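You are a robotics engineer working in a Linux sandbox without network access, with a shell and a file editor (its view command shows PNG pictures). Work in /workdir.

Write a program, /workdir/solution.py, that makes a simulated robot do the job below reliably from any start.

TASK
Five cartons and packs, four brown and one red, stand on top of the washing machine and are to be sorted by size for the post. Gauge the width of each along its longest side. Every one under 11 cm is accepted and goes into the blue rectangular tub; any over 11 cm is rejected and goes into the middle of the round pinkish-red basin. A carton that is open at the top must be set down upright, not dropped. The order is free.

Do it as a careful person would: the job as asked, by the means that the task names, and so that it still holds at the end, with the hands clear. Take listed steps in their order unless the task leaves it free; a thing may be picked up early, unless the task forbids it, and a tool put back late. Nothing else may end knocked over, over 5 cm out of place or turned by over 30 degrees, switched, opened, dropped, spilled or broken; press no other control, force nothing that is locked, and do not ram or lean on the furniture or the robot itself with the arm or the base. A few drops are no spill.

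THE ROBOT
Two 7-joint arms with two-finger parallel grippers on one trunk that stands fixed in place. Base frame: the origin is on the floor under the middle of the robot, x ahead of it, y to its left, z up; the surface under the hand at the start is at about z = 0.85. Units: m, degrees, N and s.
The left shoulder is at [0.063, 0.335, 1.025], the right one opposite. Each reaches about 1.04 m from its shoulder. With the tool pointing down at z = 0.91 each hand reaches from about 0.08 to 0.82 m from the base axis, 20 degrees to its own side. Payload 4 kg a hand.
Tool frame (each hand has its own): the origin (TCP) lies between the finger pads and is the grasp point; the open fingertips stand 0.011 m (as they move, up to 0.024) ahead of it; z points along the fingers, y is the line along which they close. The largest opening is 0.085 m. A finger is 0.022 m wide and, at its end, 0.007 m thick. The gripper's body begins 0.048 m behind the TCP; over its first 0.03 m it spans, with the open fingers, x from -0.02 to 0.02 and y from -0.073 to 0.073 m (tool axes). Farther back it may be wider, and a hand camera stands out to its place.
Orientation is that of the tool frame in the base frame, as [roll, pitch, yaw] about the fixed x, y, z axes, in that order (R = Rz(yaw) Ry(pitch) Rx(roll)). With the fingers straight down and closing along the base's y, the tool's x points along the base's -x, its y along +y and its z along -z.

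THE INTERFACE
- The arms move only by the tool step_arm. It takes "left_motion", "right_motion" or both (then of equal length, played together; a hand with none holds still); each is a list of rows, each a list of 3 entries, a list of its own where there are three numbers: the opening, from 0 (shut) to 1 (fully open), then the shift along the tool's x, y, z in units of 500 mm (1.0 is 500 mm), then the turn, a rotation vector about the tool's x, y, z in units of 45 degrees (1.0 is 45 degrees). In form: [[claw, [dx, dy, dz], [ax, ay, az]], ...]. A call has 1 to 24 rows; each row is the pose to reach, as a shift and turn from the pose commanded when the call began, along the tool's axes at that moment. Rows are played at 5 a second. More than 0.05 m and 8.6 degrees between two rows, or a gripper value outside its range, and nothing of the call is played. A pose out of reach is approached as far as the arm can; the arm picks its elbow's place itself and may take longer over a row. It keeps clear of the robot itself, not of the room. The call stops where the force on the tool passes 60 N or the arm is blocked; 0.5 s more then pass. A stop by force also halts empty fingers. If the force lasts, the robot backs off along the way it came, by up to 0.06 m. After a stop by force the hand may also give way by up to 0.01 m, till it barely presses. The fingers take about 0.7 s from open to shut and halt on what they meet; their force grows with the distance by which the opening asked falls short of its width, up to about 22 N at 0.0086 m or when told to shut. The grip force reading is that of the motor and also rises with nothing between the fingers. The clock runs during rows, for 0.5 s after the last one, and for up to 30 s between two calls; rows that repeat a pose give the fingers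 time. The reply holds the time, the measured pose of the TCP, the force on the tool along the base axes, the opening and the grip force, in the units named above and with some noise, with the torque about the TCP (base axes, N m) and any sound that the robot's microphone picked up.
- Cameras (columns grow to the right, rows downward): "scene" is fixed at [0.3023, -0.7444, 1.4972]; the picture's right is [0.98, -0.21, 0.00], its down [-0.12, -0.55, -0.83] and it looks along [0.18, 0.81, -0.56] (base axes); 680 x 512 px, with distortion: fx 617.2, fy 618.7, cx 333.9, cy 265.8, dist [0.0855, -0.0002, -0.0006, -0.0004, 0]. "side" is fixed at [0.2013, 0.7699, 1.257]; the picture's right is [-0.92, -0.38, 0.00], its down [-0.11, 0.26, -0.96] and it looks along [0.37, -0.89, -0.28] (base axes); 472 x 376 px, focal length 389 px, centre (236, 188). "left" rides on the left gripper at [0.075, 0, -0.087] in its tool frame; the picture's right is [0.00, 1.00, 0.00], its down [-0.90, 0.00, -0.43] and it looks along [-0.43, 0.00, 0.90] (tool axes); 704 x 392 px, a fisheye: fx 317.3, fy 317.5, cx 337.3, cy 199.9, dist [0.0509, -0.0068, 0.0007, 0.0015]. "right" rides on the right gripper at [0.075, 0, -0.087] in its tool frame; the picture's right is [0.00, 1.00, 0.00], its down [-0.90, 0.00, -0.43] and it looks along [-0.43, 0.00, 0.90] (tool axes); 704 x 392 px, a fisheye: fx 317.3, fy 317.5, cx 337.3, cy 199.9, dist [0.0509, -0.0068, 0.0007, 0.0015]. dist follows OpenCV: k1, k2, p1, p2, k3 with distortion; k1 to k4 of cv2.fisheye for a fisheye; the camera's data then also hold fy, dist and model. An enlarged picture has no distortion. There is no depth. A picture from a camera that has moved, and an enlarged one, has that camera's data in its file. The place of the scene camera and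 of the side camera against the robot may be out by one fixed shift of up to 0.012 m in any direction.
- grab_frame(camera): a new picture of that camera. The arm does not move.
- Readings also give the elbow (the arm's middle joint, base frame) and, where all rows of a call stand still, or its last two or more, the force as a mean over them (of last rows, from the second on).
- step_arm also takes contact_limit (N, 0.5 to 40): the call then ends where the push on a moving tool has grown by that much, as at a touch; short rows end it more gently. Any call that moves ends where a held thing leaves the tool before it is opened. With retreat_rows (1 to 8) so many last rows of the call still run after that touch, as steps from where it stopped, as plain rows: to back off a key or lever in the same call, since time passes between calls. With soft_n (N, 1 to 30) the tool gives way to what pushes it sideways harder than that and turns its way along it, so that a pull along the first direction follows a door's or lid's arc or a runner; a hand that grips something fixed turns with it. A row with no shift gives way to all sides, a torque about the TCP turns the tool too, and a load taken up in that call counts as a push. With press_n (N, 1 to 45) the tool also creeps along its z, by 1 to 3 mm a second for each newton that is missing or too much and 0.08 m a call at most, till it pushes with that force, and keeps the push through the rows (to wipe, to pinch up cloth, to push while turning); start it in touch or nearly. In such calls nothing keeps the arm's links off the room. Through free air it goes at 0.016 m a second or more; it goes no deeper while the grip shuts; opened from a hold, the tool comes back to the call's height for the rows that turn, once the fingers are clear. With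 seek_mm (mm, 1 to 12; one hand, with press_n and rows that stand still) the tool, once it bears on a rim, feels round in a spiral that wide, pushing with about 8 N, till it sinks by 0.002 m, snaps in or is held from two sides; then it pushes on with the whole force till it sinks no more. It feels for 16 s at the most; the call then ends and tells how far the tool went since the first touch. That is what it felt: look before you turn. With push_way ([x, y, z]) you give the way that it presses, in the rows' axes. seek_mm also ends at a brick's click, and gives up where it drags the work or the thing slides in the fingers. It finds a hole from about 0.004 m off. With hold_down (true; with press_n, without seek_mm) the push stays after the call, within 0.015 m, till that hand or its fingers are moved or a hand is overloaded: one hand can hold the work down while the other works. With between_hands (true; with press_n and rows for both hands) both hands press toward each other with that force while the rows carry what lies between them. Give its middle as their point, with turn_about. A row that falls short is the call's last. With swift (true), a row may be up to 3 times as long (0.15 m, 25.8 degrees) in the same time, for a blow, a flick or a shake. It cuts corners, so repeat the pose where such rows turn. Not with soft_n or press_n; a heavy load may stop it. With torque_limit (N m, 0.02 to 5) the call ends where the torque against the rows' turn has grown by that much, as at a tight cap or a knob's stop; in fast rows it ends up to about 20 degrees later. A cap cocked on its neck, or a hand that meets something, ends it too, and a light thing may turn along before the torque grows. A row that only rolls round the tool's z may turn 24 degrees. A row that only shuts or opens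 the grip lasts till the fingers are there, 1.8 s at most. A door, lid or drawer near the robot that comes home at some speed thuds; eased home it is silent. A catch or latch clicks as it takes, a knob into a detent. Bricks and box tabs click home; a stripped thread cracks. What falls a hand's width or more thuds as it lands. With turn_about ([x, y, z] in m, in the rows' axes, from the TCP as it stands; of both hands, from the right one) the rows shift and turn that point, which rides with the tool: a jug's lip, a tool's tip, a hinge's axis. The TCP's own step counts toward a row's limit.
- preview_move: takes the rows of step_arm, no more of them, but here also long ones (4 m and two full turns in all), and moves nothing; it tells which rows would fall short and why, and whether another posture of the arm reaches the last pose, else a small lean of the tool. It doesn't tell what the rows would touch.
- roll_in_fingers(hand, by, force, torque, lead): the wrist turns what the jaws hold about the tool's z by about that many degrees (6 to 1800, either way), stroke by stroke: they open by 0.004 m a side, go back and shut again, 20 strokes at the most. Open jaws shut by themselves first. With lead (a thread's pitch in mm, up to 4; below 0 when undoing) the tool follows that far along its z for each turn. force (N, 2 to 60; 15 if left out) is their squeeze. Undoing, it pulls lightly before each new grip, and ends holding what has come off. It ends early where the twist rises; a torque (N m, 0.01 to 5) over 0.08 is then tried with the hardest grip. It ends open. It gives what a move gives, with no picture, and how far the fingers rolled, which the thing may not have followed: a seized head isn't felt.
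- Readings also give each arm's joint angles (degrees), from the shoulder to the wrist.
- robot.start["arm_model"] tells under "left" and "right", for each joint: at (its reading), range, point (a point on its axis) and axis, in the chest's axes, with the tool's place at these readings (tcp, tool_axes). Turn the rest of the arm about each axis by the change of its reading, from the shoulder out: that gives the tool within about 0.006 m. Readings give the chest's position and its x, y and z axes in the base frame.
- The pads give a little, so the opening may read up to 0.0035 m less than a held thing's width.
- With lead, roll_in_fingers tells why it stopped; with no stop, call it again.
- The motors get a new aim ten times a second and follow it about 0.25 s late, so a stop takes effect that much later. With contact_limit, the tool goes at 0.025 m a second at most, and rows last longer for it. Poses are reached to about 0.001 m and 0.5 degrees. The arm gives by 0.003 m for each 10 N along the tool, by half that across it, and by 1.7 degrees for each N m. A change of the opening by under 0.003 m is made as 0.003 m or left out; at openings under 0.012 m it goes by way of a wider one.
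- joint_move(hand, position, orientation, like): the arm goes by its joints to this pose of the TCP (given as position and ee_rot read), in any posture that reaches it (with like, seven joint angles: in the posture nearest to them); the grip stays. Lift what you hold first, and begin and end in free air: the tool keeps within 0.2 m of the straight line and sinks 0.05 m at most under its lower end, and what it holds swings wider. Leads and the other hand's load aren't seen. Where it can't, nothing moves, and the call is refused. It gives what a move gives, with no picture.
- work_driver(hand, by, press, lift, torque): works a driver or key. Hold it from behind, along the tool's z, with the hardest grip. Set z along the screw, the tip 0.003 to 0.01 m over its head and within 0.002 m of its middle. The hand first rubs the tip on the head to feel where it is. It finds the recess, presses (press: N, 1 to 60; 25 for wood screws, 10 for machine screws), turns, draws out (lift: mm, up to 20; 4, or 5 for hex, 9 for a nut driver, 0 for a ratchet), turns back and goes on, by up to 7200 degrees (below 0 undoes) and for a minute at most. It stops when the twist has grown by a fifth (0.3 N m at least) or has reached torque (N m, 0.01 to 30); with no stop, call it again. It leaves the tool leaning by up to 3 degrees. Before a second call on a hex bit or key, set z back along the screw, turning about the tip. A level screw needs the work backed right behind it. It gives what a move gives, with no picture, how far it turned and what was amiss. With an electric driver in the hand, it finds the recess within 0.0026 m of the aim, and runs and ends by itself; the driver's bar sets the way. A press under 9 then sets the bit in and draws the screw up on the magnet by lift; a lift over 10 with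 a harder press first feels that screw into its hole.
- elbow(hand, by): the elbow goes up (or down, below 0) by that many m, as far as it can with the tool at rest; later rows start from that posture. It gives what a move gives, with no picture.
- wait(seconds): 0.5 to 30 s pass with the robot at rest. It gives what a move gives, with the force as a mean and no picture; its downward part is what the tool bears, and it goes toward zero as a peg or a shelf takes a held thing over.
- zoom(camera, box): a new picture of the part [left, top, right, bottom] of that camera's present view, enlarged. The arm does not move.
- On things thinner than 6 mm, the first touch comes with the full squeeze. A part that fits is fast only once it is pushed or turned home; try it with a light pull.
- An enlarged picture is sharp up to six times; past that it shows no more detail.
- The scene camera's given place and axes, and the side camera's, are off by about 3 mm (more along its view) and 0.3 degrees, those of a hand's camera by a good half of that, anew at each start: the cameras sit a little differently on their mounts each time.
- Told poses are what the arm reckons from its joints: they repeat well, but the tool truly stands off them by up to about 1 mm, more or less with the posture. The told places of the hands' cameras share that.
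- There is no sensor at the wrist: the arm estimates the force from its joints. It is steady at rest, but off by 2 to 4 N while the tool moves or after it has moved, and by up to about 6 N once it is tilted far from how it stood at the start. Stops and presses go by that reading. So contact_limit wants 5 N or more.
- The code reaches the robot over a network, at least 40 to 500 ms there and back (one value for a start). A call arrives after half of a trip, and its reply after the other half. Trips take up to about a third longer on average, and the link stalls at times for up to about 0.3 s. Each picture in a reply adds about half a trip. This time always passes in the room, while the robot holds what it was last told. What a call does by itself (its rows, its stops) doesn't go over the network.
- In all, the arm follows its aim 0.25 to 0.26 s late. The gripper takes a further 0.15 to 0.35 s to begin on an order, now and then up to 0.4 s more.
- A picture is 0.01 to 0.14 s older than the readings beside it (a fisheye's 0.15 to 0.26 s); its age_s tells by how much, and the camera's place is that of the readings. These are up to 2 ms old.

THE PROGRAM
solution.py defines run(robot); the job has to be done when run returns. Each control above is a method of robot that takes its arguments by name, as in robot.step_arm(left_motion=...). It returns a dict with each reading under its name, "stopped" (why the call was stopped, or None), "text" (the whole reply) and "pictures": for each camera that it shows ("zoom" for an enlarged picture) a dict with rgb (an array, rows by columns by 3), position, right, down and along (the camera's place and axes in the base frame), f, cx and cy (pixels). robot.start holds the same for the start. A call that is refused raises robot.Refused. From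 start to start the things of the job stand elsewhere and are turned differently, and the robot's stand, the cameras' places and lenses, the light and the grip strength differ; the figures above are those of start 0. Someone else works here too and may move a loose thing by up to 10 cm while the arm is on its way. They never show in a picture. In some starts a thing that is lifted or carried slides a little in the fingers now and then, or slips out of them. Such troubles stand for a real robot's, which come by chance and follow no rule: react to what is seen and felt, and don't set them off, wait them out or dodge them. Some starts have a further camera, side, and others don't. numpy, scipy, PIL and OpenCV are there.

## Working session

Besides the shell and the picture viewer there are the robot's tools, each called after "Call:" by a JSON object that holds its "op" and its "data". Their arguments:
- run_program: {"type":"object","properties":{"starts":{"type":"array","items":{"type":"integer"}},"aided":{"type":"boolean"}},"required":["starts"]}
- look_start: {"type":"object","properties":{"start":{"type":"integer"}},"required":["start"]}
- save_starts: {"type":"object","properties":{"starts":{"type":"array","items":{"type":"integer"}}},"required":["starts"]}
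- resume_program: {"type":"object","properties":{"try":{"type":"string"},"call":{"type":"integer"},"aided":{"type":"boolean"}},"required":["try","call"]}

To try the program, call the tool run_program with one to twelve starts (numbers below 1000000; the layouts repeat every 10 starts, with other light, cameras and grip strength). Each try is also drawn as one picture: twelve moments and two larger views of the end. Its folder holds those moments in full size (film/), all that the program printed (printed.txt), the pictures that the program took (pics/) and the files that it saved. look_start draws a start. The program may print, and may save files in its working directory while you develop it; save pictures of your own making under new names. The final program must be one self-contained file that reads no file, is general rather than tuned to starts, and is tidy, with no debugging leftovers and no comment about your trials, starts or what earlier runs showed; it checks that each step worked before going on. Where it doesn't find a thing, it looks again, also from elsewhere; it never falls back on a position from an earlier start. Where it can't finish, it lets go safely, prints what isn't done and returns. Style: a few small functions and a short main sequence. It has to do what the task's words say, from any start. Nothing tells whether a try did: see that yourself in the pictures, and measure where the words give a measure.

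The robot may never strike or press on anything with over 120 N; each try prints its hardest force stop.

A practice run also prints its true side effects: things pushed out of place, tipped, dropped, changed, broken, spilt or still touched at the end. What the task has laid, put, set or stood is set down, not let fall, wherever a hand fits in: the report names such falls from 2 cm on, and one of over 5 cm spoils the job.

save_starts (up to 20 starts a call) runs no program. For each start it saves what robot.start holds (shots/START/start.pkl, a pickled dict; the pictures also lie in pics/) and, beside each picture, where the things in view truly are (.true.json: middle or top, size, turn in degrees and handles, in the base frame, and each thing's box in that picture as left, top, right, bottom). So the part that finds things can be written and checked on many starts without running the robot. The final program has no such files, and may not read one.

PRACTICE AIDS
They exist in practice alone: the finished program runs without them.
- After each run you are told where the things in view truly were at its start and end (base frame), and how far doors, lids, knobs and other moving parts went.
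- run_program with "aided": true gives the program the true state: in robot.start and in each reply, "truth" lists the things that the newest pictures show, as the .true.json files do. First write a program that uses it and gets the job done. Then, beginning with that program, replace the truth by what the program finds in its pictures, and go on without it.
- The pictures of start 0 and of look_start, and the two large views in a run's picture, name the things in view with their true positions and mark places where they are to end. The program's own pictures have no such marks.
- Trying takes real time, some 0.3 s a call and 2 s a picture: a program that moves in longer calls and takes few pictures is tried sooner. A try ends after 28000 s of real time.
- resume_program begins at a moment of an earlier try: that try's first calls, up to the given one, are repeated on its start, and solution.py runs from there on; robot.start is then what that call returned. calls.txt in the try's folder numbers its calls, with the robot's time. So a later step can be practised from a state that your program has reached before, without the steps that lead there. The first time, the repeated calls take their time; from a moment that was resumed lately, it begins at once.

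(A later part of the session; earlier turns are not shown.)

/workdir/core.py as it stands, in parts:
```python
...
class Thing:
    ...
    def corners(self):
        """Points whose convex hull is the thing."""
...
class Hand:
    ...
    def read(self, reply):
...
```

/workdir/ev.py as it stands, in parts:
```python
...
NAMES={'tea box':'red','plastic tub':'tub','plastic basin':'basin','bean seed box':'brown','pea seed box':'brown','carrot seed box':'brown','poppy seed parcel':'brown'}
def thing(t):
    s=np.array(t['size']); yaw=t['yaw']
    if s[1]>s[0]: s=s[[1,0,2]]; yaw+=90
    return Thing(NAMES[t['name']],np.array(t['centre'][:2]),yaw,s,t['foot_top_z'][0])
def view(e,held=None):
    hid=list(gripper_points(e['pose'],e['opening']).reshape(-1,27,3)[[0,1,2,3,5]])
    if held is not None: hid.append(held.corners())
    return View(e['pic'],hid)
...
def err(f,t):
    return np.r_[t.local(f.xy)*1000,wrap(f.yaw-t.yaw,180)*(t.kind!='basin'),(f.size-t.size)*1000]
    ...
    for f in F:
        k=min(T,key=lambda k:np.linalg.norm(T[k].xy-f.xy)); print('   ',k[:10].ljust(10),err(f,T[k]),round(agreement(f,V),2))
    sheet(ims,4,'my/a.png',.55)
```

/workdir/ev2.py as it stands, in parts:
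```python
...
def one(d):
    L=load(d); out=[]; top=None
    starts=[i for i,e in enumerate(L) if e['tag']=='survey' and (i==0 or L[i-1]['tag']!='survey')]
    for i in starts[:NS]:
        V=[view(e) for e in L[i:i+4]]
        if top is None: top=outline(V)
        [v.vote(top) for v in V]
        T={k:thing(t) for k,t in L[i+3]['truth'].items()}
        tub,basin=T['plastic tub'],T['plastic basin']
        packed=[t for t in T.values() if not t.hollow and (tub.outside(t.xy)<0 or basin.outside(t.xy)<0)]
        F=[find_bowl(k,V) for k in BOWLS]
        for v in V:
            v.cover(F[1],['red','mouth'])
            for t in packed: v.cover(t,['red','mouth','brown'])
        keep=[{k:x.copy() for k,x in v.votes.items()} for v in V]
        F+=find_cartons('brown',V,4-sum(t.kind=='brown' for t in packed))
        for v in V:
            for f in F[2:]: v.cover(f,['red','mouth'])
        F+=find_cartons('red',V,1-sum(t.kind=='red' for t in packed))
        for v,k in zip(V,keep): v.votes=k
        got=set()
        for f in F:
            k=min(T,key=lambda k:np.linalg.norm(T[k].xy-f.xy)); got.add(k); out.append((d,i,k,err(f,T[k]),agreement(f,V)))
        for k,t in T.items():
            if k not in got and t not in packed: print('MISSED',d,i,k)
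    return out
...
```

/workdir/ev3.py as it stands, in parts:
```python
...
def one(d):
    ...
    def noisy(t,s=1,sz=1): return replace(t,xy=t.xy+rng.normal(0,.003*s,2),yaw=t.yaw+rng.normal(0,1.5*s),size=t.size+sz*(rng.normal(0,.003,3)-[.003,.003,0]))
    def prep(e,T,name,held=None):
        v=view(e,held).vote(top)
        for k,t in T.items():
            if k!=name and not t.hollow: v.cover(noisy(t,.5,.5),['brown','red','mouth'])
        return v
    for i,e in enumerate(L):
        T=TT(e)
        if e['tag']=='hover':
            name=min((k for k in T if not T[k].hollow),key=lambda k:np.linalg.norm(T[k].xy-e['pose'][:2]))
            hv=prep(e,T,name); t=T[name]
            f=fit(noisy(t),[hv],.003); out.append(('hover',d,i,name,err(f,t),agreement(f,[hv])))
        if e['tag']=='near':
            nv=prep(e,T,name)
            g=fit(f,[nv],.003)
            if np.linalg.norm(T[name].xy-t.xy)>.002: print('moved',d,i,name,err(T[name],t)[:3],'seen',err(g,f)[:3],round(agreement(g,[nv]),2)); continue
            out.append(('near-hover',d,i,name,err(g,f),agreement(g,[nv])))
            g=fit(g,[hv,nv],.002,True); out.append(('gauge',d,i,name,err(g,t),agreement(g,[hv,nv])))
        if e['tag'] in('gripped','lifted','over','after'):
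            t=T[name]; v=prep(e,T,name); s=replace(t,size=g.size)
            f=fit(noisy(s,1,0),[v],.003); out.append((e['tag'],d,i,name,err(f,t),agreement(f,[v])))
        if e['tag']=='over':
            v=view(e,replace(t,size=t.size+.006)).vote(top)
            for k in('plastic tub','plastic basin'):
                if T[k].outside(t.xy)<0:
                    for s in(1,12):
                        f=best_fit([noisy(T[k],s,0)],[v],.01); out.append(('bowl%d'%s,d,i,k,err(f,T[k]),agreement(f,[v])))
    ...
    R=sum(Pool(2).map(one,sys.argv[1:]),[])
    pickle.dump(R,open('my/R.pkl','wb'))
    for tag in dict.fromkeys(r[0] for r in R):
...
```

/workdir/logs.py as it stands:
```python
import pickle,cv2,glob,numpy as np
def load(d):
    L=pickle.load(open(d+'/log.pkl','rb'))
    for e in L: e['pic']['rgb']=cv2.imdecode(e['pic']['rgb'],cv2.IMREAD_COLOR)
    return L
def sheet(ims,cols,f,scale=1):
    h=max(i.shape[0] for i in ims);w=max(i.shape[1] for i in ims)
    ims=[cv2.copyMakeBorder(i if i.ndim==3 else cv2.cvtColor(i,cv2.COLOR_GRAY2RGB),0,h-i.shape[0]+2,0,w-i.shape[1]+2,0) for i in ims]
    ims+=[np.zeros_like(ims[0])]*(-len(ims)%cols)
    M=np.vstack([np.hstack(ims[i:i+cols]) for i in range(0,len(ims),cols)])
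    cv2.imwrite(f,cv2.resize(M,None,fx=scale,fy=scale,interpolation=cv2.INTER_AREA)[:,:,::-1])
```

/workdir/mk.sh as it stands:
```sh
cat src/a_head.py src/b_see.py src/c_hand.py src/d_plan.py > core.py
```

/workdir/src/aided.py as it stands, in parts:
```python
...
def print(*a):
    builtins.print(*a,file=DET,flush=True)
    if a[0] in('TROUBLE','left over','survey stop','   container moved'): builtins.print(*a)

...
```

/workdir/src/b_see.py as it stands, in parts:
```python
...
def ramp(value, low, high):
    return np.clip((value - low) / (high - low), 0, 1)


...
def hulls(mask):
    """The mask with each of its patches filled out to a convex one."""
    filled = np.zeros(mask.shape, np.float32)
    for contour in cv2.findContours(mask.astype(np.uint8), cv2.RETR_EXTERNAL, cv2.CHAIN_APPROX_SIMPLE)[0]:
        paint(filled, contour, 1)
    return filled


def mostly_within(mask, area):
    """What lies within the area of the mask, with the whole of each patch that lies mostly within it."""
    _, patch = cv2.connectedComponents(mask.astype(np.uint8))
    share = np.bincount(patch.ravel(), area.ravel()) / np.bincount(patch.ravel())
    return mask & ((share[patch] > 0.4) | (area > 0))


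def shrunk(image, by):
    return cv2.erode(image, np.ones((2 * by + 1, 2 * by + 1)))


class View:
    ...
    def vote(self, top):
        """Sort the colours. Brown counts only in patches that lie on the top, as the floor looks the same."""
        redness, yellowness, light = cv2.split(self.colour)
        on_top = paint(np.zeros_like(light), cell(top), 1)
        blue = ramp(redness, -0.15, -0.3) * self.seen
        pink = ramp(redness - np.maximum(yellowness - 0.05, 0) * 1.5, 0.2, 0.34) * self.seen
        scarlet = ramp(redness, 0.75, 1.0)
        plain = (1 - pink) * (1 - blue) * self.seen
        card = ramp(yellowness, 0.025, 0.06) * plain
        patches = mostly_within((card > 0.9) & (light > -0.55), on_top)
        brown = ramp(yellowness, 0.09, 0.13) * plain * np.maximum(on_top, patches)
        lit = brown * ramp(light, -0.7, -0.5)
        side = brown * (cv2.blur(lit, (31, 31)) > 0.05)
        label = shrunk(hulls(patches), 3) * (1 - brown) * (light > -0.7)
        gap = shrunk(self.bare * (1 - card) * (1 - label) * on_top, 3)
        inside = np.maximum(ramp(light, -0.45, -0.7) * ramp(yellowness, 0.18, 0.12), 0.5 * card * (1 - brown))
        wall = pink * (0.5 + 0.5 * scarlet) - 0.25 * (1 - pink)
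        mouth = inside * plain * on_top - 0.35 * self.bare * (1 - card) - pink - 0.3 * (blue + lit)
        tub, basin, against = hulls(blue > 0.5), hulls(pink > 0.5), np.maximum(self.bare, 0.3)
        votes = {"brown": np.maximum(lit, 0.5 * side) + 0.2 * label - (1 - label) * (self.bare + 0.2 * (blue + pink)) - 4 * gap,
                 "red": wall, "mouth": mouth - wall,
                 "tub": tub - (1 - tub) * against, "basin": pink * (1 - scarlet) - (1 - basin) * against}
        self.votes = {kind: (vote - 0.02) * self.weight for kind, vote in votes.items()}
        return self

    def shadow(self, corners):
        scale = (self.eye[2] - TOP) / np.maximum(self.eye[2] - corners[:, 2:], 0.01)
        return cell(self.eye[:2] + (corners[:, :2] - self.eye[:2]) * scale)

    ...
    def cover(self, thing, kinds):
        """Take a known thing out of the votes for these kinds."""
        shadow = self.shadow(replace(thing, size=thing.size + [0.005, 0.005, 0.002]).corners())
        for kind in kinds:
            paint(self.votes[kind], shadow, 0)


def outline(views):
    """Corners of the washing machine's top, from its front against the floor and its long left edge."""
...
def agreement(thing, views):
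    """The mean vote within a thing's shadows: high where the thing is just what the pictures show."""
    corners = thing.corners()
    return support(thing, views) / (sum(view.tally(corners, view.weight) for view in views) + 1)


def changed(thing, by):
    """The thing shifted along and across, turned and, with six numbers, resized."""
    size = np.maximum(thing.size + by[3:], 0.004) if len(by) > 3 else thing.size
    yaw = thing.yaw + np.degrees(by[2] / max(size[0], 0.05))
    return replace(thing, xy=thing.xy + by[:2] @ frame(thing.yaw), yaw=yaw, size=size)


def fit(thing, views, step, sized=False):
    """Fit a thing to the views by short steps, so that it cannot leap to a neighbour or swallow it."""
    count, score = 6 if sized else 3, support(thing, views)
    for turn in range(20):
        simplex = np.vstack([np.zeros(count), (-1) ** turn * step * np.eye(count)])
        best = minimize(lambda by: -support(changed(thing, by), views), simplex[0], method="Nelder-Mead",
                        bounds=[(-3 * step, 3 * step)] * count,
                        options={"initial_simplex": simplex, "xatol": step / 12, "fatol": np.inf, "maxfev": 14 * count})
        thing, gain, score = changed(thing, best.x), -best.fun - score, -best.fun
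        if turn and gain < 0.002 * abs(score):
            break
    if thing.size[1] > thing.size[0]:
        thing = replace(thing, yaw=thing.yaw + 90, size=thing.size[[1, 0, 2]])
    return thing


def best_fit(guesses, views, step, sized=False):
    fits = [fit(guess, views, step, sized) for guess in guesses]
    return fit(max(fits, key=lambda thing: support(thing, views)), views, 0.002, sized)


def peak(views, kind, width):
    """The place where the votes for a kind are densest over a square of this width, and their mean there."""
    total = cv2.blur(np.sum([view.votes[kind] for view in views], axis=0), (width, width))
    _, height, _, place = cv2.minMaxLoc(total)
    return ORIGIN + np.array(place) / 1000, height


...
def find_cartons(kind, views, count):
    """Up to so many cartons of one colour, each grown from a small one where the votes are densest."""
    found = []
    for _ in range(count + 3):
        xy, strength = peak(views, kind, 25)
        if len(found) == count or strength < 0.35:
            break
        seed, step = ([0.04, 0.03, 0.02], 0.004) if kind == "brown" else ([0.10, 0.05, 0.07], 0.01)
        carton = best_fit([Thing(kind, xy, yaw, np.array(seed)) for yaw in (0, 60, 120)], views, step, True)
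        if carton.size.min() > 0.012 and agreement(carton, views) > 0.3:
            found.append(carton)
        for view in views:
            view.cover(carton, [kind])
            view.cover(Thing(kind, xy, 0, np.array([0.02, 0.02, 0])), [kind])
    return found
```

```bash
cd /workdir && time python3 ev2.py 20 runs/004* runs/005* runs/006* 2>&1 | tail -30
```

```text
MISSED runs/005_start2 36 plastic basin
MISSED runs/005_start2 48 plastic basin
MISSED runs/005_start2 60 plastic basin
MISSED runs/005_start2 72 plastic basin
MISSED runs/006_start6 24 plastic basin
MISSED runs/006_start6 36 plastic basin
MISSED runs/006_start6 48 plastic basin
MISSED runs/006_start6 48 plastic tub
MISSED runs/006_start6 60 plastic basin
MISSED runs/006_start6 60 plastic tub
MISSED runs/006_start6 72 plastic basin
MISSED runs/006_start6 72 plastic tub
MISSED runs/004_start0 24 plastic basin
MISSED runs/004_start0 36 plastic basin
MISSED runs/004_start0 60 plastic basin
MISSED runs/005_start1 24 plastic basin
MISSED runs/005_start1 31 plastic basin
MISSED runs/005_start1 43 plastic basin
MISSED runs/005_start1 55 plastic basin
MISSED runs/005_start1 67 plastic basin
MISSED runs/005_start1 67 pea seed box
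MISSED runs/005_start9 55 plastic tub
MISSED runs/005_start9 67 plastic tub
MISSED runs/005_start9 98 plastic basin
MISSED runs/005_start9 98 plastic tub
MISSED runs/006_start4 24 plastic basin
MISSED runs/006_start4 36 plastic basin
MISSED runs/006_start4 48 plastic basin
MISSED runs/006_start4 60 plastic basin
MISSED runs/006_start4 72 plastic basin
real	1m3.134s
user	1m57.632s
sys	0m2.132s
```

```bash
cd /workdir && sed -i "s/k=min(T,key=lambda k:np.linalg.norm(T\[k\].xy-f.xy))/k=min(T,key=lambda k:np.linalg.norm(T[k].xy-f.xy)+(T[k].kind!=f.kind)+(T[k] in packed))/" ev2.py && cat > v7.py <<'EOF'
from ev import *
R=pickle.load(open('my/R.pkl','rb'))
tags=sys.argv[1].split(','); n=int(sys.argv[2]); mode=sys.argv[3]
key=(lambda r:r[5]) if mode=='a' else (lambda r:-np.abs(r[4][:2]).max())
sel=sum([sorted([r for r in R if r[0]==t],key=key)[:n] for t in tags],[])
ims=[];C={}
for tag,d,i,name,er,ag in sel:
    if d not in C: C={d:load(d)}; top=outline([view(e) for e in C[d][:4]])
    e=C[d][i]; v=view(e).vote(top); t=thing(e['truth'][name]); print(tag,d,i,name,er,round(ag,2))
    sh=v.shadow(t.corners()); c=(sh.min(0)+sh.max(0))//2; R_=int(np.ptp(sh,axis=0).max()*.75); k=130/R_
    def crop(a): return cv2.resize(cv2.getRectSubPix(a.astype(np.float32),(2*R_,2*R_),tuple(map(float,c))),(260,260))
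    col=np.exp(np.dstack([v.colour[...,2]+v.colour[...,0],v.colour[...,2],v.colour[...,2]-v.colour[...,1]]))*200
    w=(v.votes[t.kind]+(v.votes['mouth'] if t.kind=='red' else 0))/(v.weight+1e-6); w=np.dstack([-w*150,w*255,~v.seen*80+(w<-2)*150])
    for a in(col,w):
        im=np.clip(crop(a),0,255).astype(np.uint8).copy()
        cv2.polylines(im,[cv2.convexHull(np.round((sh-c+R_)*k*16).astype(np.int32))],True,(255,255,0),1,cv2.LINE_AA,4); cv2.putText(im,tag,(2,14),0,.5,(255,255,255)); ims.append(im)
sheet(ims,6,'my/a.png',1)
EOF
python3 v7.py gauge,gripped,over,after 3 e
```

```text
gauge runs/004_start0 5 poppy seed parcel [ -2.5  10.9   0.5   2.9   0.5 -16.2] 0.8
gauge runs/006_start4 17 tea box [ 2.3  5.  -0.6 -2.5  0.3  2.8] 0.85
gauge runs/005_start3 5 poppy seed parcel [-0.   4.3 -0.3 -5.8 -7.7  2.4] 0.76
gripped runs/005_start9 18 poppy seed parcel [ 4.8 -6.9 -2.6 -2.2 -4.8  1.4] 0.41
gripped runs/006_start4 18 tea box [ 2.7  5.3 -0.3 -2.5  0.3  2.8] 0.91
gripped runs/005_start3 6 poppy seed parcel [  0.4   5.3 -11.   -5.8  -7.7   2.4] 0.27
over runs/005_start5 51 carrot seed box [-2.2 42.2  4.4 -1.3 -2.3  2.4] 0.04
over runs/005_start2 56 bean seed box [-1.3 36.7 11.1 -1.8 -2.  -1.2] 0.02
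over runs/004_start0 44 pea seed box [ -0.6 -33.1  -0.5  -2.5  -2.3  -0.9] 0.08
after runs/005_start7 71 pea seed box [  0.5 -25.    1.   -1.2  -1.9  -0.7] 0.13
after runs/005_start9 66 pea seed box [ 1.2 12.7 -0.7  1.   0.7 -0.9] 0.11
after runs/005_start9 54 bean seed box [ 0.2 10.3  1.  -0.4 -1.5  4.3] -0.01
```

View /workdir/my/a.png

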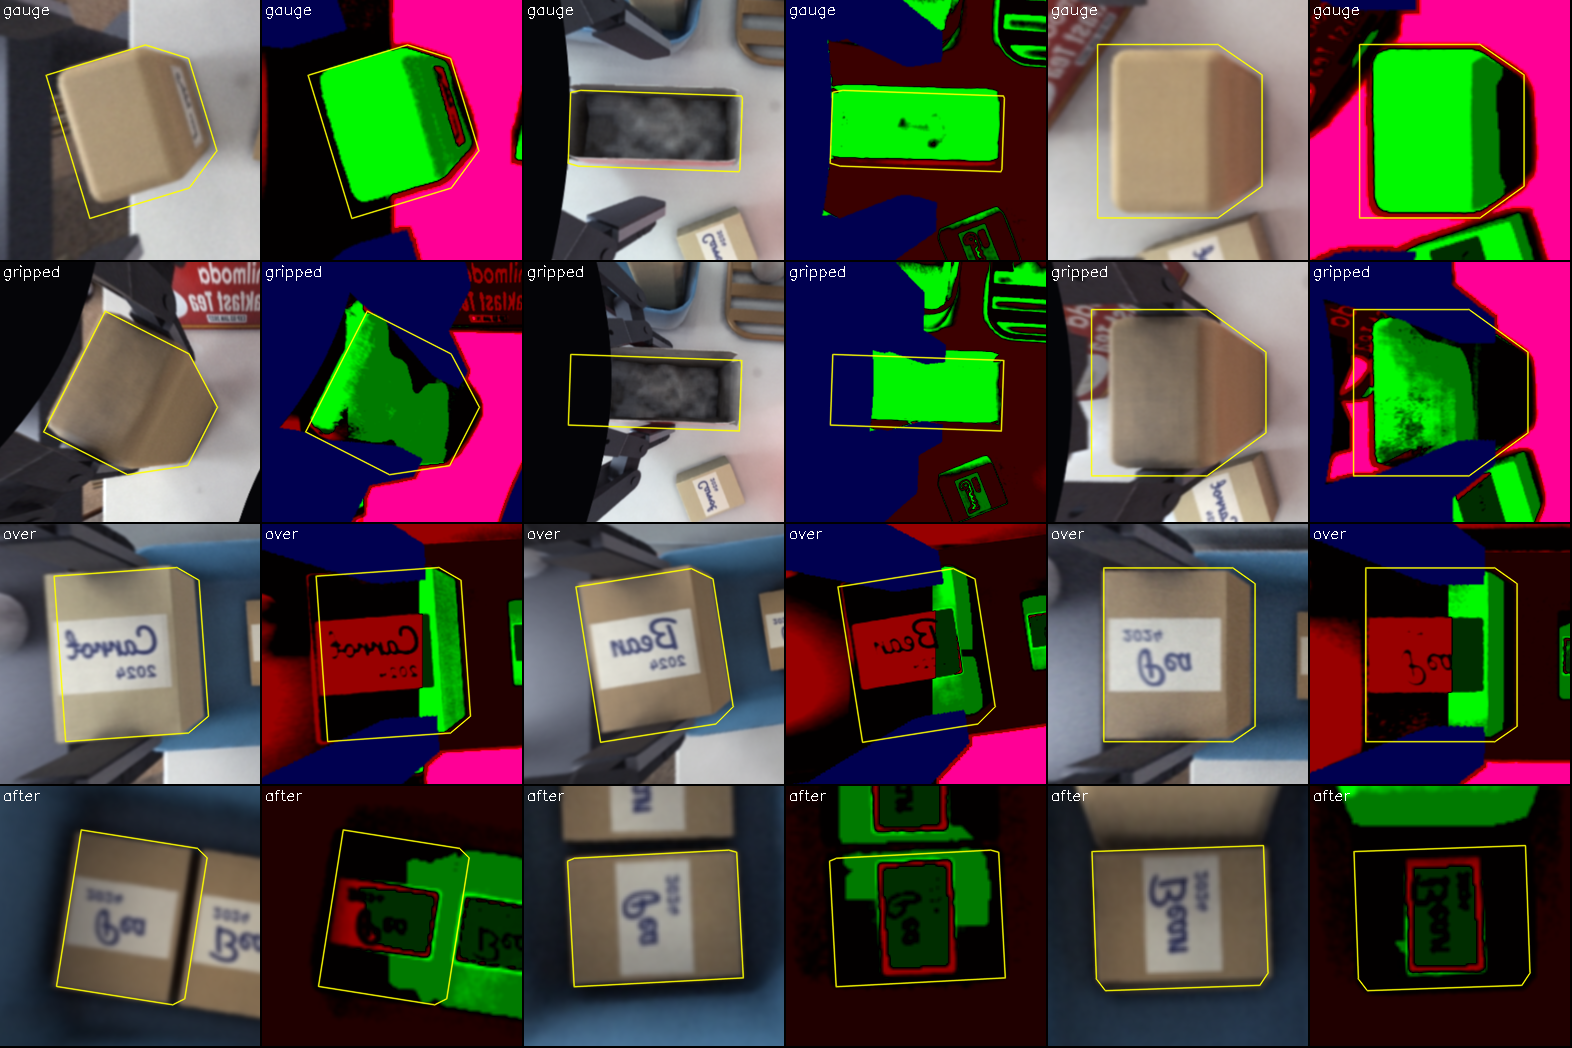

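```bash
cd /workdir && python3 - <<'EOF'
s=open('src/b_see.py').read()
a=s.index("        patches = mostly_within"); b=s.index("        gap = shrunk")
s=s[:a]+'''        patches = np.maximum(mostly_within((card > 0.9) & (light > -0.55), on_top), on_top * (card > 0.9))
        brown = ramp(yellowness, 0.09, 0.13) * patches * plain
        lit = brown * ramp(light, -0.7, -0.5)
        label = shrunk(hulls(patches), 3) * (1 - brown)
'''+s[b:]
a=s.index('        votes = {"brown"'); b=s.index('                 "red": wall')
s=s[:a]+'''        votes = {"brown": 0.6 * brown + 0.4 * lit + 0.3 * label * card - (1 - label) * (self.bare + 0.2 * (blue + pink)) - 4 * gap,
                 "lit": lit - self.bare * (1 - label),
'''+s[b:]
s=s.replace("0.3 * (blue + lit)","0.3 * (blue + brown)")
s=s.replace('''    """The thing shifted along and across, turned and, with six numbers, resized."""
    size = np.maximum(thing.size + by[3:], 0.004) if len(by) > 3 else thing.size
''','''    """The thing shifted along and across, turned and, by any further numbers, resized."""
    size = np.maximum(thing.size + np.pad(by[3:], (0, 6 - len(by))), 0.004)
''')
s=s.replace("sized=False","sides=0").replace("count, score = 6 if sized else 3,","count, score = 3 + sides,").replace("step, sized)","step, sides)").replace("0.002, sized)","0.002, sides)").replace("views, step, True)","views, step, 3)")
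s=s.replace('xy, strength = peak(views, kind, 25)','xy, strength = peak(views, clue, 25)').replace('''    found = []
    for _ in range(count''','''    found, clue = [], "lit" if kind == "brown" else "red"
    for _ in range(count''').replace("view.cover(carton, [kind])","view.cover(carton, [kind, clue])").replace("0])), [kind])","0])), [clue])")
open('src/b_see.py','w').write(s)
s=open('ev3.py').read()
s=s.replace("g=fit(g,[hv,nv],.002,True); out.append(('gauge',d,i,name,err(g,t),agreement(g,[hv,nv])))",
"""g0=g
            g=fit(g0,[hv,nv]+SV,.002,3); out.append(('gaugeB',d,i,name,err(g,t),agreement(g,[hv,nv])))
            g=fit(g0,[nv],.002,2); out.append(('gaugeC',d,i,name,err(g,t),agreement(g,[nv])))
            g=fit(g0,[hv,nv],.002,2); out.append(('gauge',d,i,name,err(g,t),agreement(g,[hv,nv])))""")
s=s.replace("f=fit(noisy(t),[hv],.003);","SV=[prep(x,T,name) for x in L[i-4:i]]; s0=best_fit([noisy(t)],SV,.003,3); f=fit(s0,[hv],.003);")
s=s.replace("in('gripped','lifted','over','after')","in('gripped','after')").replace("['brown','red','mouth']","['brown','red','mouth','lit']")
open('ev3.py','w').write(s)
EOF
sed -i "s/\['red','mouth','brown'\]/['red','mouth','brown','lit']/" ev2.py; sh mk.sh; python3 ev2.py 20 runs/004* runs/005* runs/006* 2>&1;  python3 ev3.py runs/004* runs/005* runs/006*
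```

```text
multiprocessing.pool.RemoteTraceback: 
"""
Traceback (most recent call last):
  File "/workdir/ev2.py", line 16, in one
    v.cover(F[1],['red','mouth'])
    ~~~~~~~^^^^^^^^^^^^^^^^^^^^^^
  File "/workdir/core.py", line 225, in cover
    shadow = self.shadow(replace(thing, size=thing.size + [0.005, 0.005, 0.002]).corners())
                                             ^^^^^^^^^^
AttributeError: 'NoneType' object has no attribute 'size'
"""

The above exception was the direct cause of the following exception:

Traceback (most recent call last):
  File "/workdir/ev2.py", line 38, in <module>
    R=sum(Pool(2).map(one,sys.argv[2:]),[])
          ~~~~~~~~~~~^^^^^^^^^^^^^^^^^^
AttributeError: 'NoneType' object has no attribute 'size'
MISSED runs/005_start1 67 pea seed box
moved runs/005_start5 41 carrot seed box [ 64.1 -42.6  -1. ] seen [ 53.7 -35.2  -0.8] 0.65
moved runs/005_start1 29 pea seed box [-34.9 -53.8  -1. ] seen [-35.  -54.1  -1.3] 0.65
moved runs/005_start9 29 carrot seed box [60.7 17.7  1. ] seen [56.2 14.6  0. ] 0.69
== hover
tea box        11 mean [-0.6  2.9 -0.  -5.4 -2.4  5.1] sd [1.4 1.1 0.5 1.9 1.5 0.9] min [-2.6  0.9 -1.2 -8.1 -5.2  3.6] max [ 1.9  4.3  0.6 -3.2  0.2  6.5] agree [60. 82.]
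poppy          10 mean [-0.4 -0.4  0.1 -5.5 -4.6 -1.9] sd [1.1 1.7 0.7 2.3 1.6 1.6] min [-2.7 -2.4 -1.  -9.6 -7.2 -4.2] max [ 0.9  3.3  1.4 -2.  -1.1  1.7] agree [83. 89.]
seed box       36 mean [-0.1  0.  -0.1 -2.5 -2.7 -0.5] sd [1.4 1.4 0.6 2.2 2.5 2.9] min [ -3.9  -2.4  -1.6  -8.  -11.9  -5.8] max [2.5 3.2 1.5 0.7 1.2 4.8] agree [57. 64.]
== near-hover
tea box        11 mean [ 0.6 -0.1  0.2  0.   0.   0. ] sd [0.8 0.4 0.3 0.  0.  0. ] min [-0.5 -1.  -0.2  0.   0.   0. ] max [2.1 0.3 0.8 0.  0.  0. ] agree [60. 84.]
poppy          10 mean [-0.  -0.4 -0.4  0.   0.   0. ] sd [0.6 0.5 1.4 0.  0.  0. ] min [-0.9 -1.1 -3.7  0.   0.   0. ] max [1.1 0.3 1.5 0.  0.  0. ] agree [80. 87.]
seed box       33 mean [0.1 0.2 0.1 0.  0.  0. ] sd [0.5 0.9 0.4 0.  0.  0. ] min [-1.3 -1.7 -1.1  0.   0.   0. ] max [1.2 2.5 1.  0.  0.  0. ] agree [57. 63.]
== gaugeB
tea box        11 mean [-0.4  3.   0.1 -4.4 -2.   6.2] sd [1.2 1.1 0.3 1.7 1.  2. ] min [-2.6  0.9 -0.8 -7.3 -3.5  3.1] max [ 1.7  5.   0.5 -1.7 -0.1 10.9] agree [61. 83.]
poppy          10 mean [-0.5 -0.5 -0.1 -3.6 -4.9 -1.4] sd [1.  0.9 0.5 1.5 1.2 2.2] min [-2.2 -1.3 -1.  -6.7 -7.1 -3.9] max [ 1.3  1.6  0.6 -0.9 -2.9  3. ] agree [83. 87.]
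seed box       33 mean [-0.1 -0.  -0.1 -1.1 -1.3 -0.4] sd [1.2 1.1 0.4 1.5 1.6 2.7] min [-3.3 -1.8 -0.9 -4.4 -5.5 -5.4] max [2.5 3.2 0.7 2.2 1.8 6. ] agree [59. 63.]
== gaugeC
tea box        11 mean [ 0.1  3.   0.1 -4.6 -1.7  5.1] sd [1.  1.3 0.3 1.7 1.2 0.9] min [-1.3  0.1 -0.4 -7.8 -4.   3.6] max [ 1.7  5.   0.7 -2.3  0.5  6.5] agree [60. 84.]
poppy          10 mean [-0.6 -0.6  0.  -3.5 -4.7 -1.9] sd [1.1 1.1 0.5 1.5 1.5 1.6] min [-2.6 -1.7 -0.9 -6.6 -7.7 -4.2] max [ 1.5  1.4  0.8 -1.2 -2.6  1.7] agree [83. 87.]
seed box       33 mean [-0.1  0.  -0.1 -1.1 -1.2 -0.4] sd [1.3 1.2 0.4 2.1 1.9 2.9] min [-3.8 -2.  -1.4 -5.7 -5.9 -5.8] max [2.4 3.3 0.8 2.1 2.4 4.8] agree [58. 63.]
== gauge
tea box        11 mean [-0.7  3.  -0.  -2.8 -1.6  5.1] sd [1.5 1.2 0.4 1.8 1.2 0.9] min [-3.2  0.6 -0.6 -6.5 -3.4  3.6] max [ 2.   4.9  0.7 -0.1  0.2  6.5] agree [60. 82.]
poppy          10 mean [-0.6 -0.5 -0.1 -3.4 -4.6 -1.9] sd [1.  1.  0.4 1.5 1.3 1.6] min [-2.6 -1.7 -0.9 -5.9 -6.9 -4.2] max [ 1.3  1.5  0.6 -0.9 -2.4  1.7] agree [83. 87.]
seed box       33 mean [-0.1  0.  -0.  -1.  -1.1 -0.4] sd [1.3 1.2 0.3 2.  1.9 2.9] min [-3.6 -2.1 -0.6 -5.5 -6.  -5.8] max [2.3 3.3 0.9 1.9 2.2 4.8] agree [59. 63.]
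== gripped
tea box        10 mean [-1.1  3.3  0.1 -2.9 -1.6  5.1] sd [1.8 1.2 0.6 1.9 1.2 1. ] min [-3.6  1.7 -0.5 -6.5 -3.4  3.6] max [ 2.8  5.6  1.2 -0.1  0.2  6.5] agree [73. 87.]
poppy          10 mean [-0.5 -1.4 -1.6 -3.4 -4.6 -1.9] sd [1.5 1.5 1.5 1.5 1.3 1.6] min [-1.6 -5.3 -4.1 -5.9 -6.9 -4.2] max [ 4.   0.3  0.8 -0.9 -2.4  1.7] agree [ 3. 60.]
seed box       33 mean [-0.1 -0.   0.  -1.  -1.1 -0.4] sd [1.6 1.6 0.4 2.  1.9 2.9] min [-3.6 -2.7 -0.7 -5.5 -6.  -5.8] max [3.6 4.  0.9 1.9 2.2 4.8] agree [-0. 44.]
== after
tea box        10 mean [-1.   3.4 -0.2 -2.9 -1.6  5.1] sd [1.5 1.5 0.5 1.9 1.2 1. ] min [-2.8  1.4 -1.  -6.5 -3.4  3.6] max [ 1.3  6.2  0.5 -0.1  0.2  6.5] agree [47. 81.]
poppy          10 mean [-0.7 -0.5 -0.1 -3.4 -4.6 -1.9] sd [1.1 1.2 0.4 1.5 1.3 1.6] min [-2.8 -2.4 -1.  -5.9 -6.9 -4.2] max [ 0.8  1.6  0.4 -0.9 -2.4  1.7] agree [78. 84.]
seed box       33 mean [-0.2  0.1 -0.1 -1.  -1.1 -0.4] sd [1.6 1.5 1.  2.  1.9 2.9] min [-4.4 -3.6 -3.6 -5.5 -6.  -5.8] max [3.  3.  2.2 1.9 2.2 4.8] agree [ 1. 36.]
```

```bash
cd /workdir && python3 v7.py after 9 a; sed -i "s/        F=\[find_bowl(k,V) for k in BOWLS\]/        F=[find_bowl(k,V) for k in BOWLS]\n        if None in F: print('NO BOWL',d,i,[agreement(x,V) for x in(tub,basin)],[peak(V,k,130) for k in BOWLS],basin.xy*1000); continue/" ev2.py; python3 ev2.py 20 runs/004* runs/005* runs/006* 2>&1
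```

```text
after runs/004_start0 59 carrot seed box [ 2.5  0.4 -0.1 -3.8 -3.2  3.9] 0.01
after runs/005_start7 83 carrot seed box [-0.3  2.4  0.8 -0.9 -1.5  0.4] 0.02
after runs/005_start2 71 carrot seed box [-4.4 -0.6  1.9 -3.6 -3.1  2.1] 0.03
after runs/005_start9 78 carrot seed box [ 0.6  3.  -1.1  0.9  1.1 -2.6] 0.04
after runs/005_start5 66 pea seed box [-0.7 -3.6 -0.8 -2.  -2.5  4.6] 0.05
after runs/006_start4 71 carrot seed box [ 0.3  0.5  2.1 -2.3 -1.7  1.5] 0.05
after runs/005_start1 78 pea seed box [-1.2 -2.6 -3.6 -2.2 -1.9 -0.4] 0.06
after runs/005_start3 59 pea seed box [-3.3 -0.1 -0.1  1.3  0.4 -5.4] 0.07
after runs/006_start6 71 carrot seed box [-3.   0.8  2.2  1.1  0.3 -5.3] 0.08
MISSED runs/005_start1 67 pea seed box
NO BOWL runs/005_start1 79 [0.8361215571477468, 0.42724951839804215] [(array([ 0.5, -0.2]), 2.520495653152466), (array([0.9, 0.2]), 0.3561902642250061)] [849. 177.]
runs/004_start0 12 carrot seed box [  0.2   0.1   1.   -5.2 -10.4   3.2] 0.58
runs/004_start0 36 carrot seed box [  0.2  -1.4   0.2  -5.6 -10.3   3.3] 0.6
runs/004_start0 48 carrot seed box [ -1.1  -1.1   0.2  -5.4 -11.7   3.6] 0.61
runs/005_start9 79 plastic basin [-2.2 -7.9  0.   0.   0.   0. ] 0.92
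runs/006_start4 0 carrot seed box [ 19.6   2.4 -89.5 -20.8 -27.5  -1.1] 0.68
runs/006_start4 12 carrot seed box [ 19.7   2.9 -88.2 -21.2 -28.8  -0.6] 0.7
plastic tub    64 mean [-0.3 -0.7  0.   0.   0.   0. ] sd [1.4 1.8 0.5 0.  0.  0. ] min [-2.7 -3.8 -1.   0.   0.   0. ] max [2.7 1.8 1.2 0.  0.  0. ] agree [60. 82.]
plastic basin  64 mean [-0.6 -1.2  0.   0.   0.   0. ] sd [2.1 3.4 0.  0.  0.  0. ] min [-4.2 -7.9 -0.   0.   0.   0. ] max [ 4.   5.7 -0.   0.   0.   0. ] agree [57. 80.]
tea box        25 mean [-0.4  3.3  0.1 -5.6 -1.9  5. ] sd [1.4 1.5 0.4 1.6 1.6 0.8] min [-2.1 -0.4 -0.5 -8.8 -5.3  3.5] max [ 2.7  5.8  1.2 -2.3  1.8  6.8] agree [54. 60.]
poppy          12 mean [-0.1 -0.7 -0.5 -5.9 -4.4 -1.5] sd [2.1 1.8 0.7 2.1 1.6 1.4] min [-3.4 -2.8 -2.2 -9.2 -7.4 -4.2] max [ 3.1  2.6  0.4 -1.8 -1.   2. ] agree [74. 83.]
seed box       136 mean [ 0.4 -0.2 -1.4 -2.7 -3.4 -0.5] sd [ 3.   2.3 10.7  3.1  3.8  2.8] min [ -3.8  -4.9 -89.5 -21.2 -28.8  -6.3] max [19.7  4.2  1.2  2.5  1.   6.1] agree [53. 63.]
```

View /workdir/my/a.png

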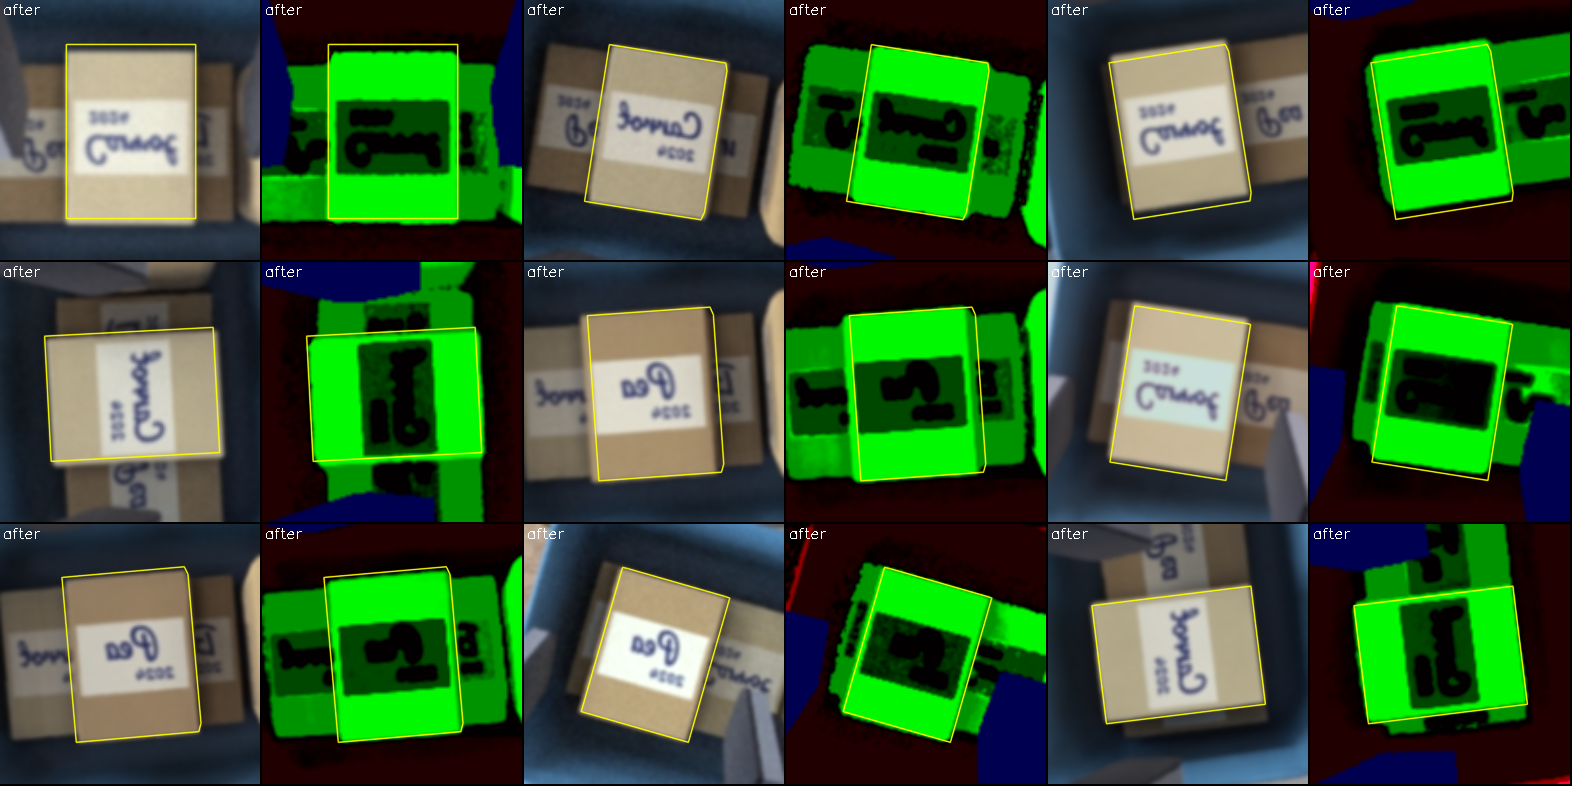

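```bash
cd /workdir && cat > v8.py <<'EOF'
from ev import *
ims=[]
for a in sys.argv[1:]:
  d,i0,nm=a.split(','); i0=int(i0); L=load(d); top=outline([view(e) for e in L[:4]])
  name=[k for k in NAMES if nm in k][0]; t=thing(L[i0+3]['truth'][name]); print(t)
  for e in L[i0:i0+4]:
    v=view(e).vote(top)
    sh=v.shadow(t.corners()); c=(sh.min(0)+sh.max(0))//2; R_=int(np.ptp(sh,axis=0).max()*.85); k=100/R_
    def crop(a): return cv2.resize(cv2.getRectSubPix(a.astype(np.float32),(2*R_,2*R_),tuple(map(float,c))),(200,200))
    col=np.exp(np.dstack([v.colour[...,2]+v.colour[...,0],v.colour[...,2],v.colour[...,2]-v.colour[...,1]]))*200
    w=(v.votes[t.kind]+(v.votes['mouth'] if t.kind=='red' else 0))/(v.weight+1e-6); w=np.dstack([-w*150,w*255,~v.seen*80+(w<-2)*150])
    for a in(col,w):
        im=np.clip(crop(a),0,255).astype(np.uint8).copy()
        cv2.polylines(im,[cv2.convexHull(np.round((sh-c+R_)*k*16).astype(np.int32))],True,(255,255,0),1,cv2.LINE_AA,4); ims.append(im)
sheet(ims,8,'my/a.png',1)
EOF
python3 v8.py runs/006_start4,0,carrot runs/004_start0,48,carrot runs/005_start1,67,pea runs/005_start1,79,basin
```

```text
Thing(kind='brown', xy=array([0.6, 0.1]), yaw=159.0, size=array([0.1, 0.1, 0. ]), base=0.85)
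Thing(kind='brown', xy=array([0.6, 0.1]), yaw=0.0, size=array([0.1, 0.1, 0. ]), base=0.85)
Thing(kind='brown', xy=array([0.6, 0.2]), yaw=-81.0, size=array([0.1, 0.1, 0. ]), base=0.85)
Thing(kind='basin', xy=array([0.8, 0.2]), yaw=-6.0, size=array([0.2, 0.2, 0.1]), base=0.85)
```

View /workdir/my/a.png

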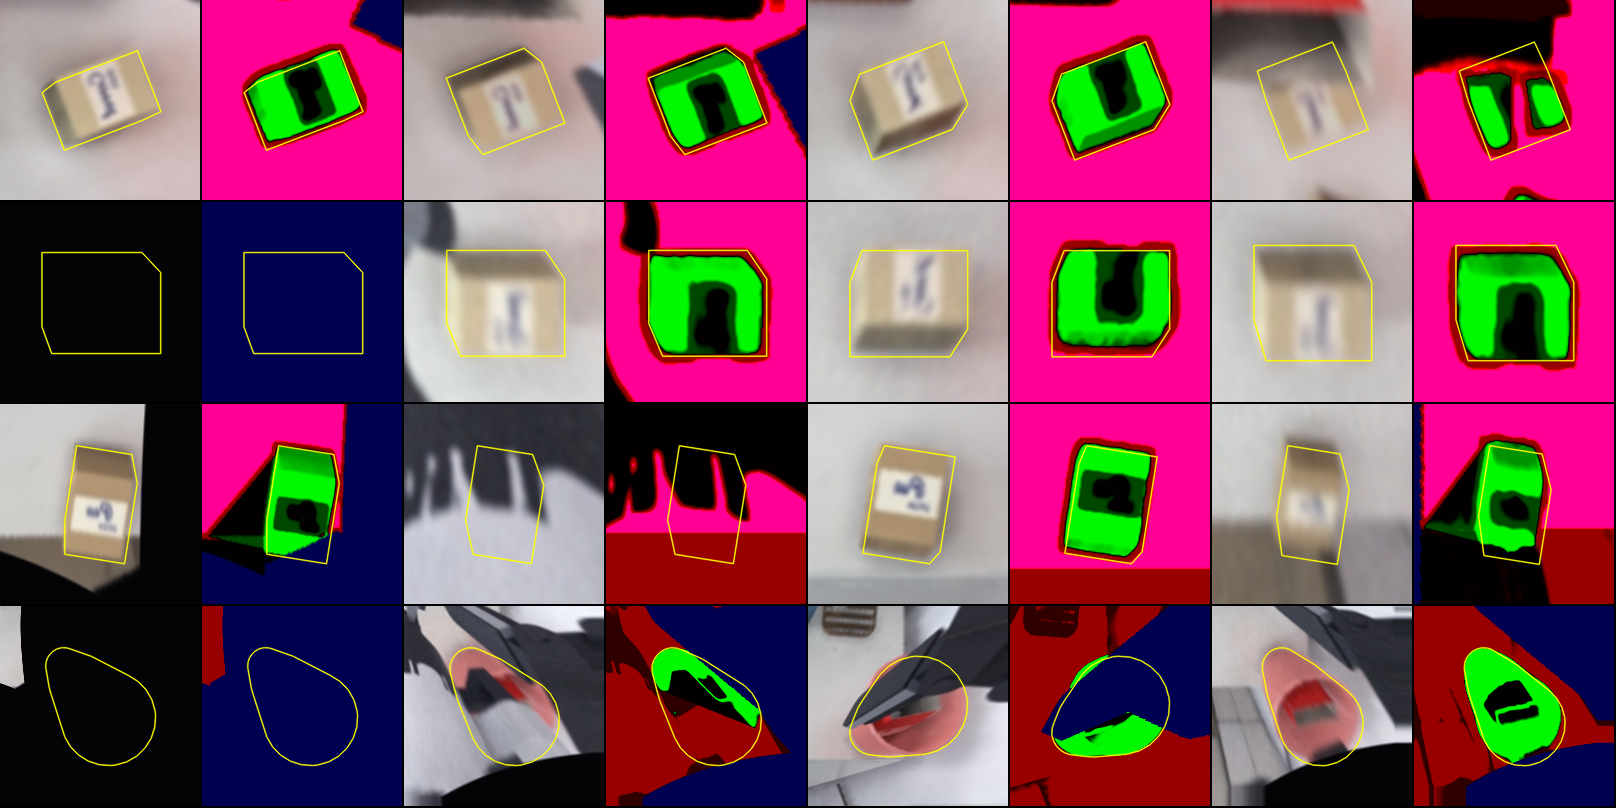

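```bash
cd /workdir && python3 - <<'EOF'
s=open('src/b_see.py').read()
s=s.replace("gap = shrunk(self.bare * (1 - card) * (1 - label) * on_top, 3)","gap = shrunk(self.bare * (1 - card) * (1 - label) * on_top, 5) * (self.weight > 0.45)")
open('src/b_see.py','w').write(s)
s=open('ev2.py').read()
a=s.index("        F+=find_cartons('brown'"); b=s.index("        for v,k in zip")
s=s[:a]+'''        F+=find_cartons('red',V,1-sum(t.kind=='red' for t in packed))
        for v in V:
            for f in F[2:]: v.cover(f,['brown','lit'])
        F+=find_cartons('brown',V,4-sum(t.kind=='brown' for t in packed))
'''+s[b:]
s=s.replace("        V=[view(e) for e in L[i:i+4]]","        if max(abs(abs(e['pose'][3])-295)+abs(e['pose'][2]-1.155)*300 for e in L[i:i+4])>8: print('odd',d,i); continue\n        V=[view(e) for e in L[i:i+4]]")
open('ev2.py','w').write(s)
s=open('ev3.py').read()
s=s.replace("if k!=name and not t.hollow:","if k!=name and not t.hollow and t.top>T[name].base+.005:")
open('ev3.py','w').write(s)
EOF
sh mk.sh; python3 ev2.py 20 runs/004* runs/005* runs/006* 2>&1;  python3 ev3.py runs/004* runs/005* runs/006* | sed -n '/gaugeC/,$p'
```

```text
odd runs/004_start0 48
odd runs/005_start1 67
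odd runs/005_start1 79
odd runs/005_start9 79
odd runs/005_start9 86
plastic tub    58 mean [-0.4 -0.9  0.   0.   0.   0. ] sd [1.4 1.8 0.5 0.  0.  0. ] min [-2.7 -3.8 -1.   0.   0.   0. ] max [2.7 1.8 1.2 0.  0.  0. ] agree [60. 82.]
plastic basin  58 mean [-0.7 -1.2  0.   0.   0.   0. ] sd [2.1 3.3 0.  0.  0.  0. ] min [-4.2 -6.6 -0.   0.   0.   0. ] max [ 4.   5.7 -0.   0.   0.   0. ] agree [65. 80.]
tea box        23 mean [-0.4  3.1  0.1 -5.6 -2.1  5. ] sd [1.4 1.5 0.4 1.6 1.5 0.7] min [-2.4 -0.5 -0.5 -7.8 -5.6  3.5] max [ 2.7  5.8  1.2 -1.8  0.9  6.3] agree [55. 60.]
poppy          12 mean [-0.1 -0.8 -0.4 -5.8 -4.3 -1.6] sd [2.1 1.8 0.6 2.  1.5 1.4] min [-3.4 -2.8 -1.3 -9.4 -7.2 -4.1] max [ 3.1  2.7  0.5 -2.6 -0.9  2. ] agree [73. 83.]
seed box       134 mean [ 0.1 -0.2 -0.2 -2.3 -2.9 -0.5] sd [1.9 2.3 0.6 2.  2.1 2.8] min [-3.7 -4.9 -1.8 -8.6 -9.8 -6.4] max [4.1 4.2 1.3 4.4 1.3 6. ] agree [48. 63.]
== gaugeC
tea box        11 mean [ 0.1  3.   0.1 -4.8 -1.5  5.1] sd [1.  1.3 0.3 1.7 1.3 1. ] min [-1.3  0.1 -0.4 -7.8 -4.   3.6] max [ 1.7  5.   0.7 -2.4  0.5  6.5] agree [60. 84.]
poppy          10 mean [-0.5 -0.5 -0.1 -3.4 -4.5 -1.9] sd [1.  1.  0.4 1.5 1.5 1.8] min [-2.3 -1.7 -0.9 -6.2 -7.1 -4.7] max [ 1.4  1.1  0.5 -1.  -2.6  1.8] agree [82. 86.]
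seed box       33 mean [-0.1  0.1 -0.  -1.  -1.2 -0.4] sd [1.3 1.2 0.3 2.1 1.9 2.9] min [-3.7 -2.  -0.6 -5.5 -5.8 -6.1] max [2.4 3.3 0.8 2.2 2.6 4.4] agree [58. 63.]
== gauge
tea box        11 mean [-0.7  3.  -0.  -2.8 -1.6  5.1] sd [1.5 1.2 0.4 1.8 1.1 1. ] min [-3.2  0.6 -0.6 -6.5 -3.4  3.6] max [ 2.   4.9  0.7 -0.1  0.2  6.5] agree [60. 82.]
poppy          10 mean [-0.5 -0.4 -0.  -3.1 -4.6 -1.9] sd [1.  1.  0.5 1.4 1.4 1.8] min [-2.1 -1.8 -0.8 -6.  -6.8 -4.7] max [ 1.3  1.4  0.7 -1.  -2.5  1.8] agree [83. 87.]
seed box       33 mean [-0.1  0.  -0.1 -1.  -1.1 -0.4] sd [1.3 1.2 0.3 2.  1.9 2.9] min [-3.5 -2.1 -0.7 -5.3 -5.7 -6.1] max [2.5 3.3 0.9 2.1 2.3 4.4] agree [59. 63.]
== gripped
tea box        10 mean [-1.1  3.2  0.1 -2.9 -1.7  5.1] sd [1.9 1.2 0.6 1.9 1.1 1. ] min [-3.6  1.7 -0.4 -6.5 -3.4  3.6] max [ 2.8  5.6  1.2 -0.1  0.2  6.5] agree [73. 87.]
poppy          10 mean [-0.3 -1.3 -1.6 -3.1 -4.6 -1.9] sd [1.4 1.3 1.3 1.4 1.4 1.8] min [-1.6 -4.6 -4.2 -6.  -6.8 -4.7] max [ 3.7  0.5  0.1 -1.  -2.5  1.8] agree [ 3. 60.]
seed box       33 mean [-0.1 -0.  -0.  -1.  -1.1 -0.4] sd [1.6 1.6 0.4 2.  1.9 2.9] min [-3.6 -2.8 -0.7 -5.3 -5.7 -6.1] max [3.5 4.1 0.9 2.1 2.3 4.4] agree [ 9. 45.]
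== after
tea box        10 mean [-0.9  3.3 -0.3 -2.9 -1.7  5.1] sd [1.4 1.5 0.5 1.9 1.1 1. ] min [-2.8  1.4 -1.  -6.5 -3.4  3.6] max [ 1.3  5.9  0.4 -0.1  0.2  6.5] agree [47. 81.]
poppy          10 mean [-0.6 -0.4 -0.1 -3.1 -4.6 -1.9] sd [1.2 1.2 0.4 1.4 1.4 1.8] min [-3.2 -2.4 -0.9 -6.  -6.8 -4.7] max [ 1.   1.6  0.5 -1.  -2.5  1.8] agree [78. 84.]
seed box       33 mean [-0.   0.3 -0.  -1.  -1.1 -0.4] sd [1.3 1.3 0.5 2.  1.9 2.9] min [-2.5 -2.3 -1.  -5.3 -5.7 -6.1] max [3.  3.9 1.5 2.1 2.3 4.4] agree [26. 52.]
```

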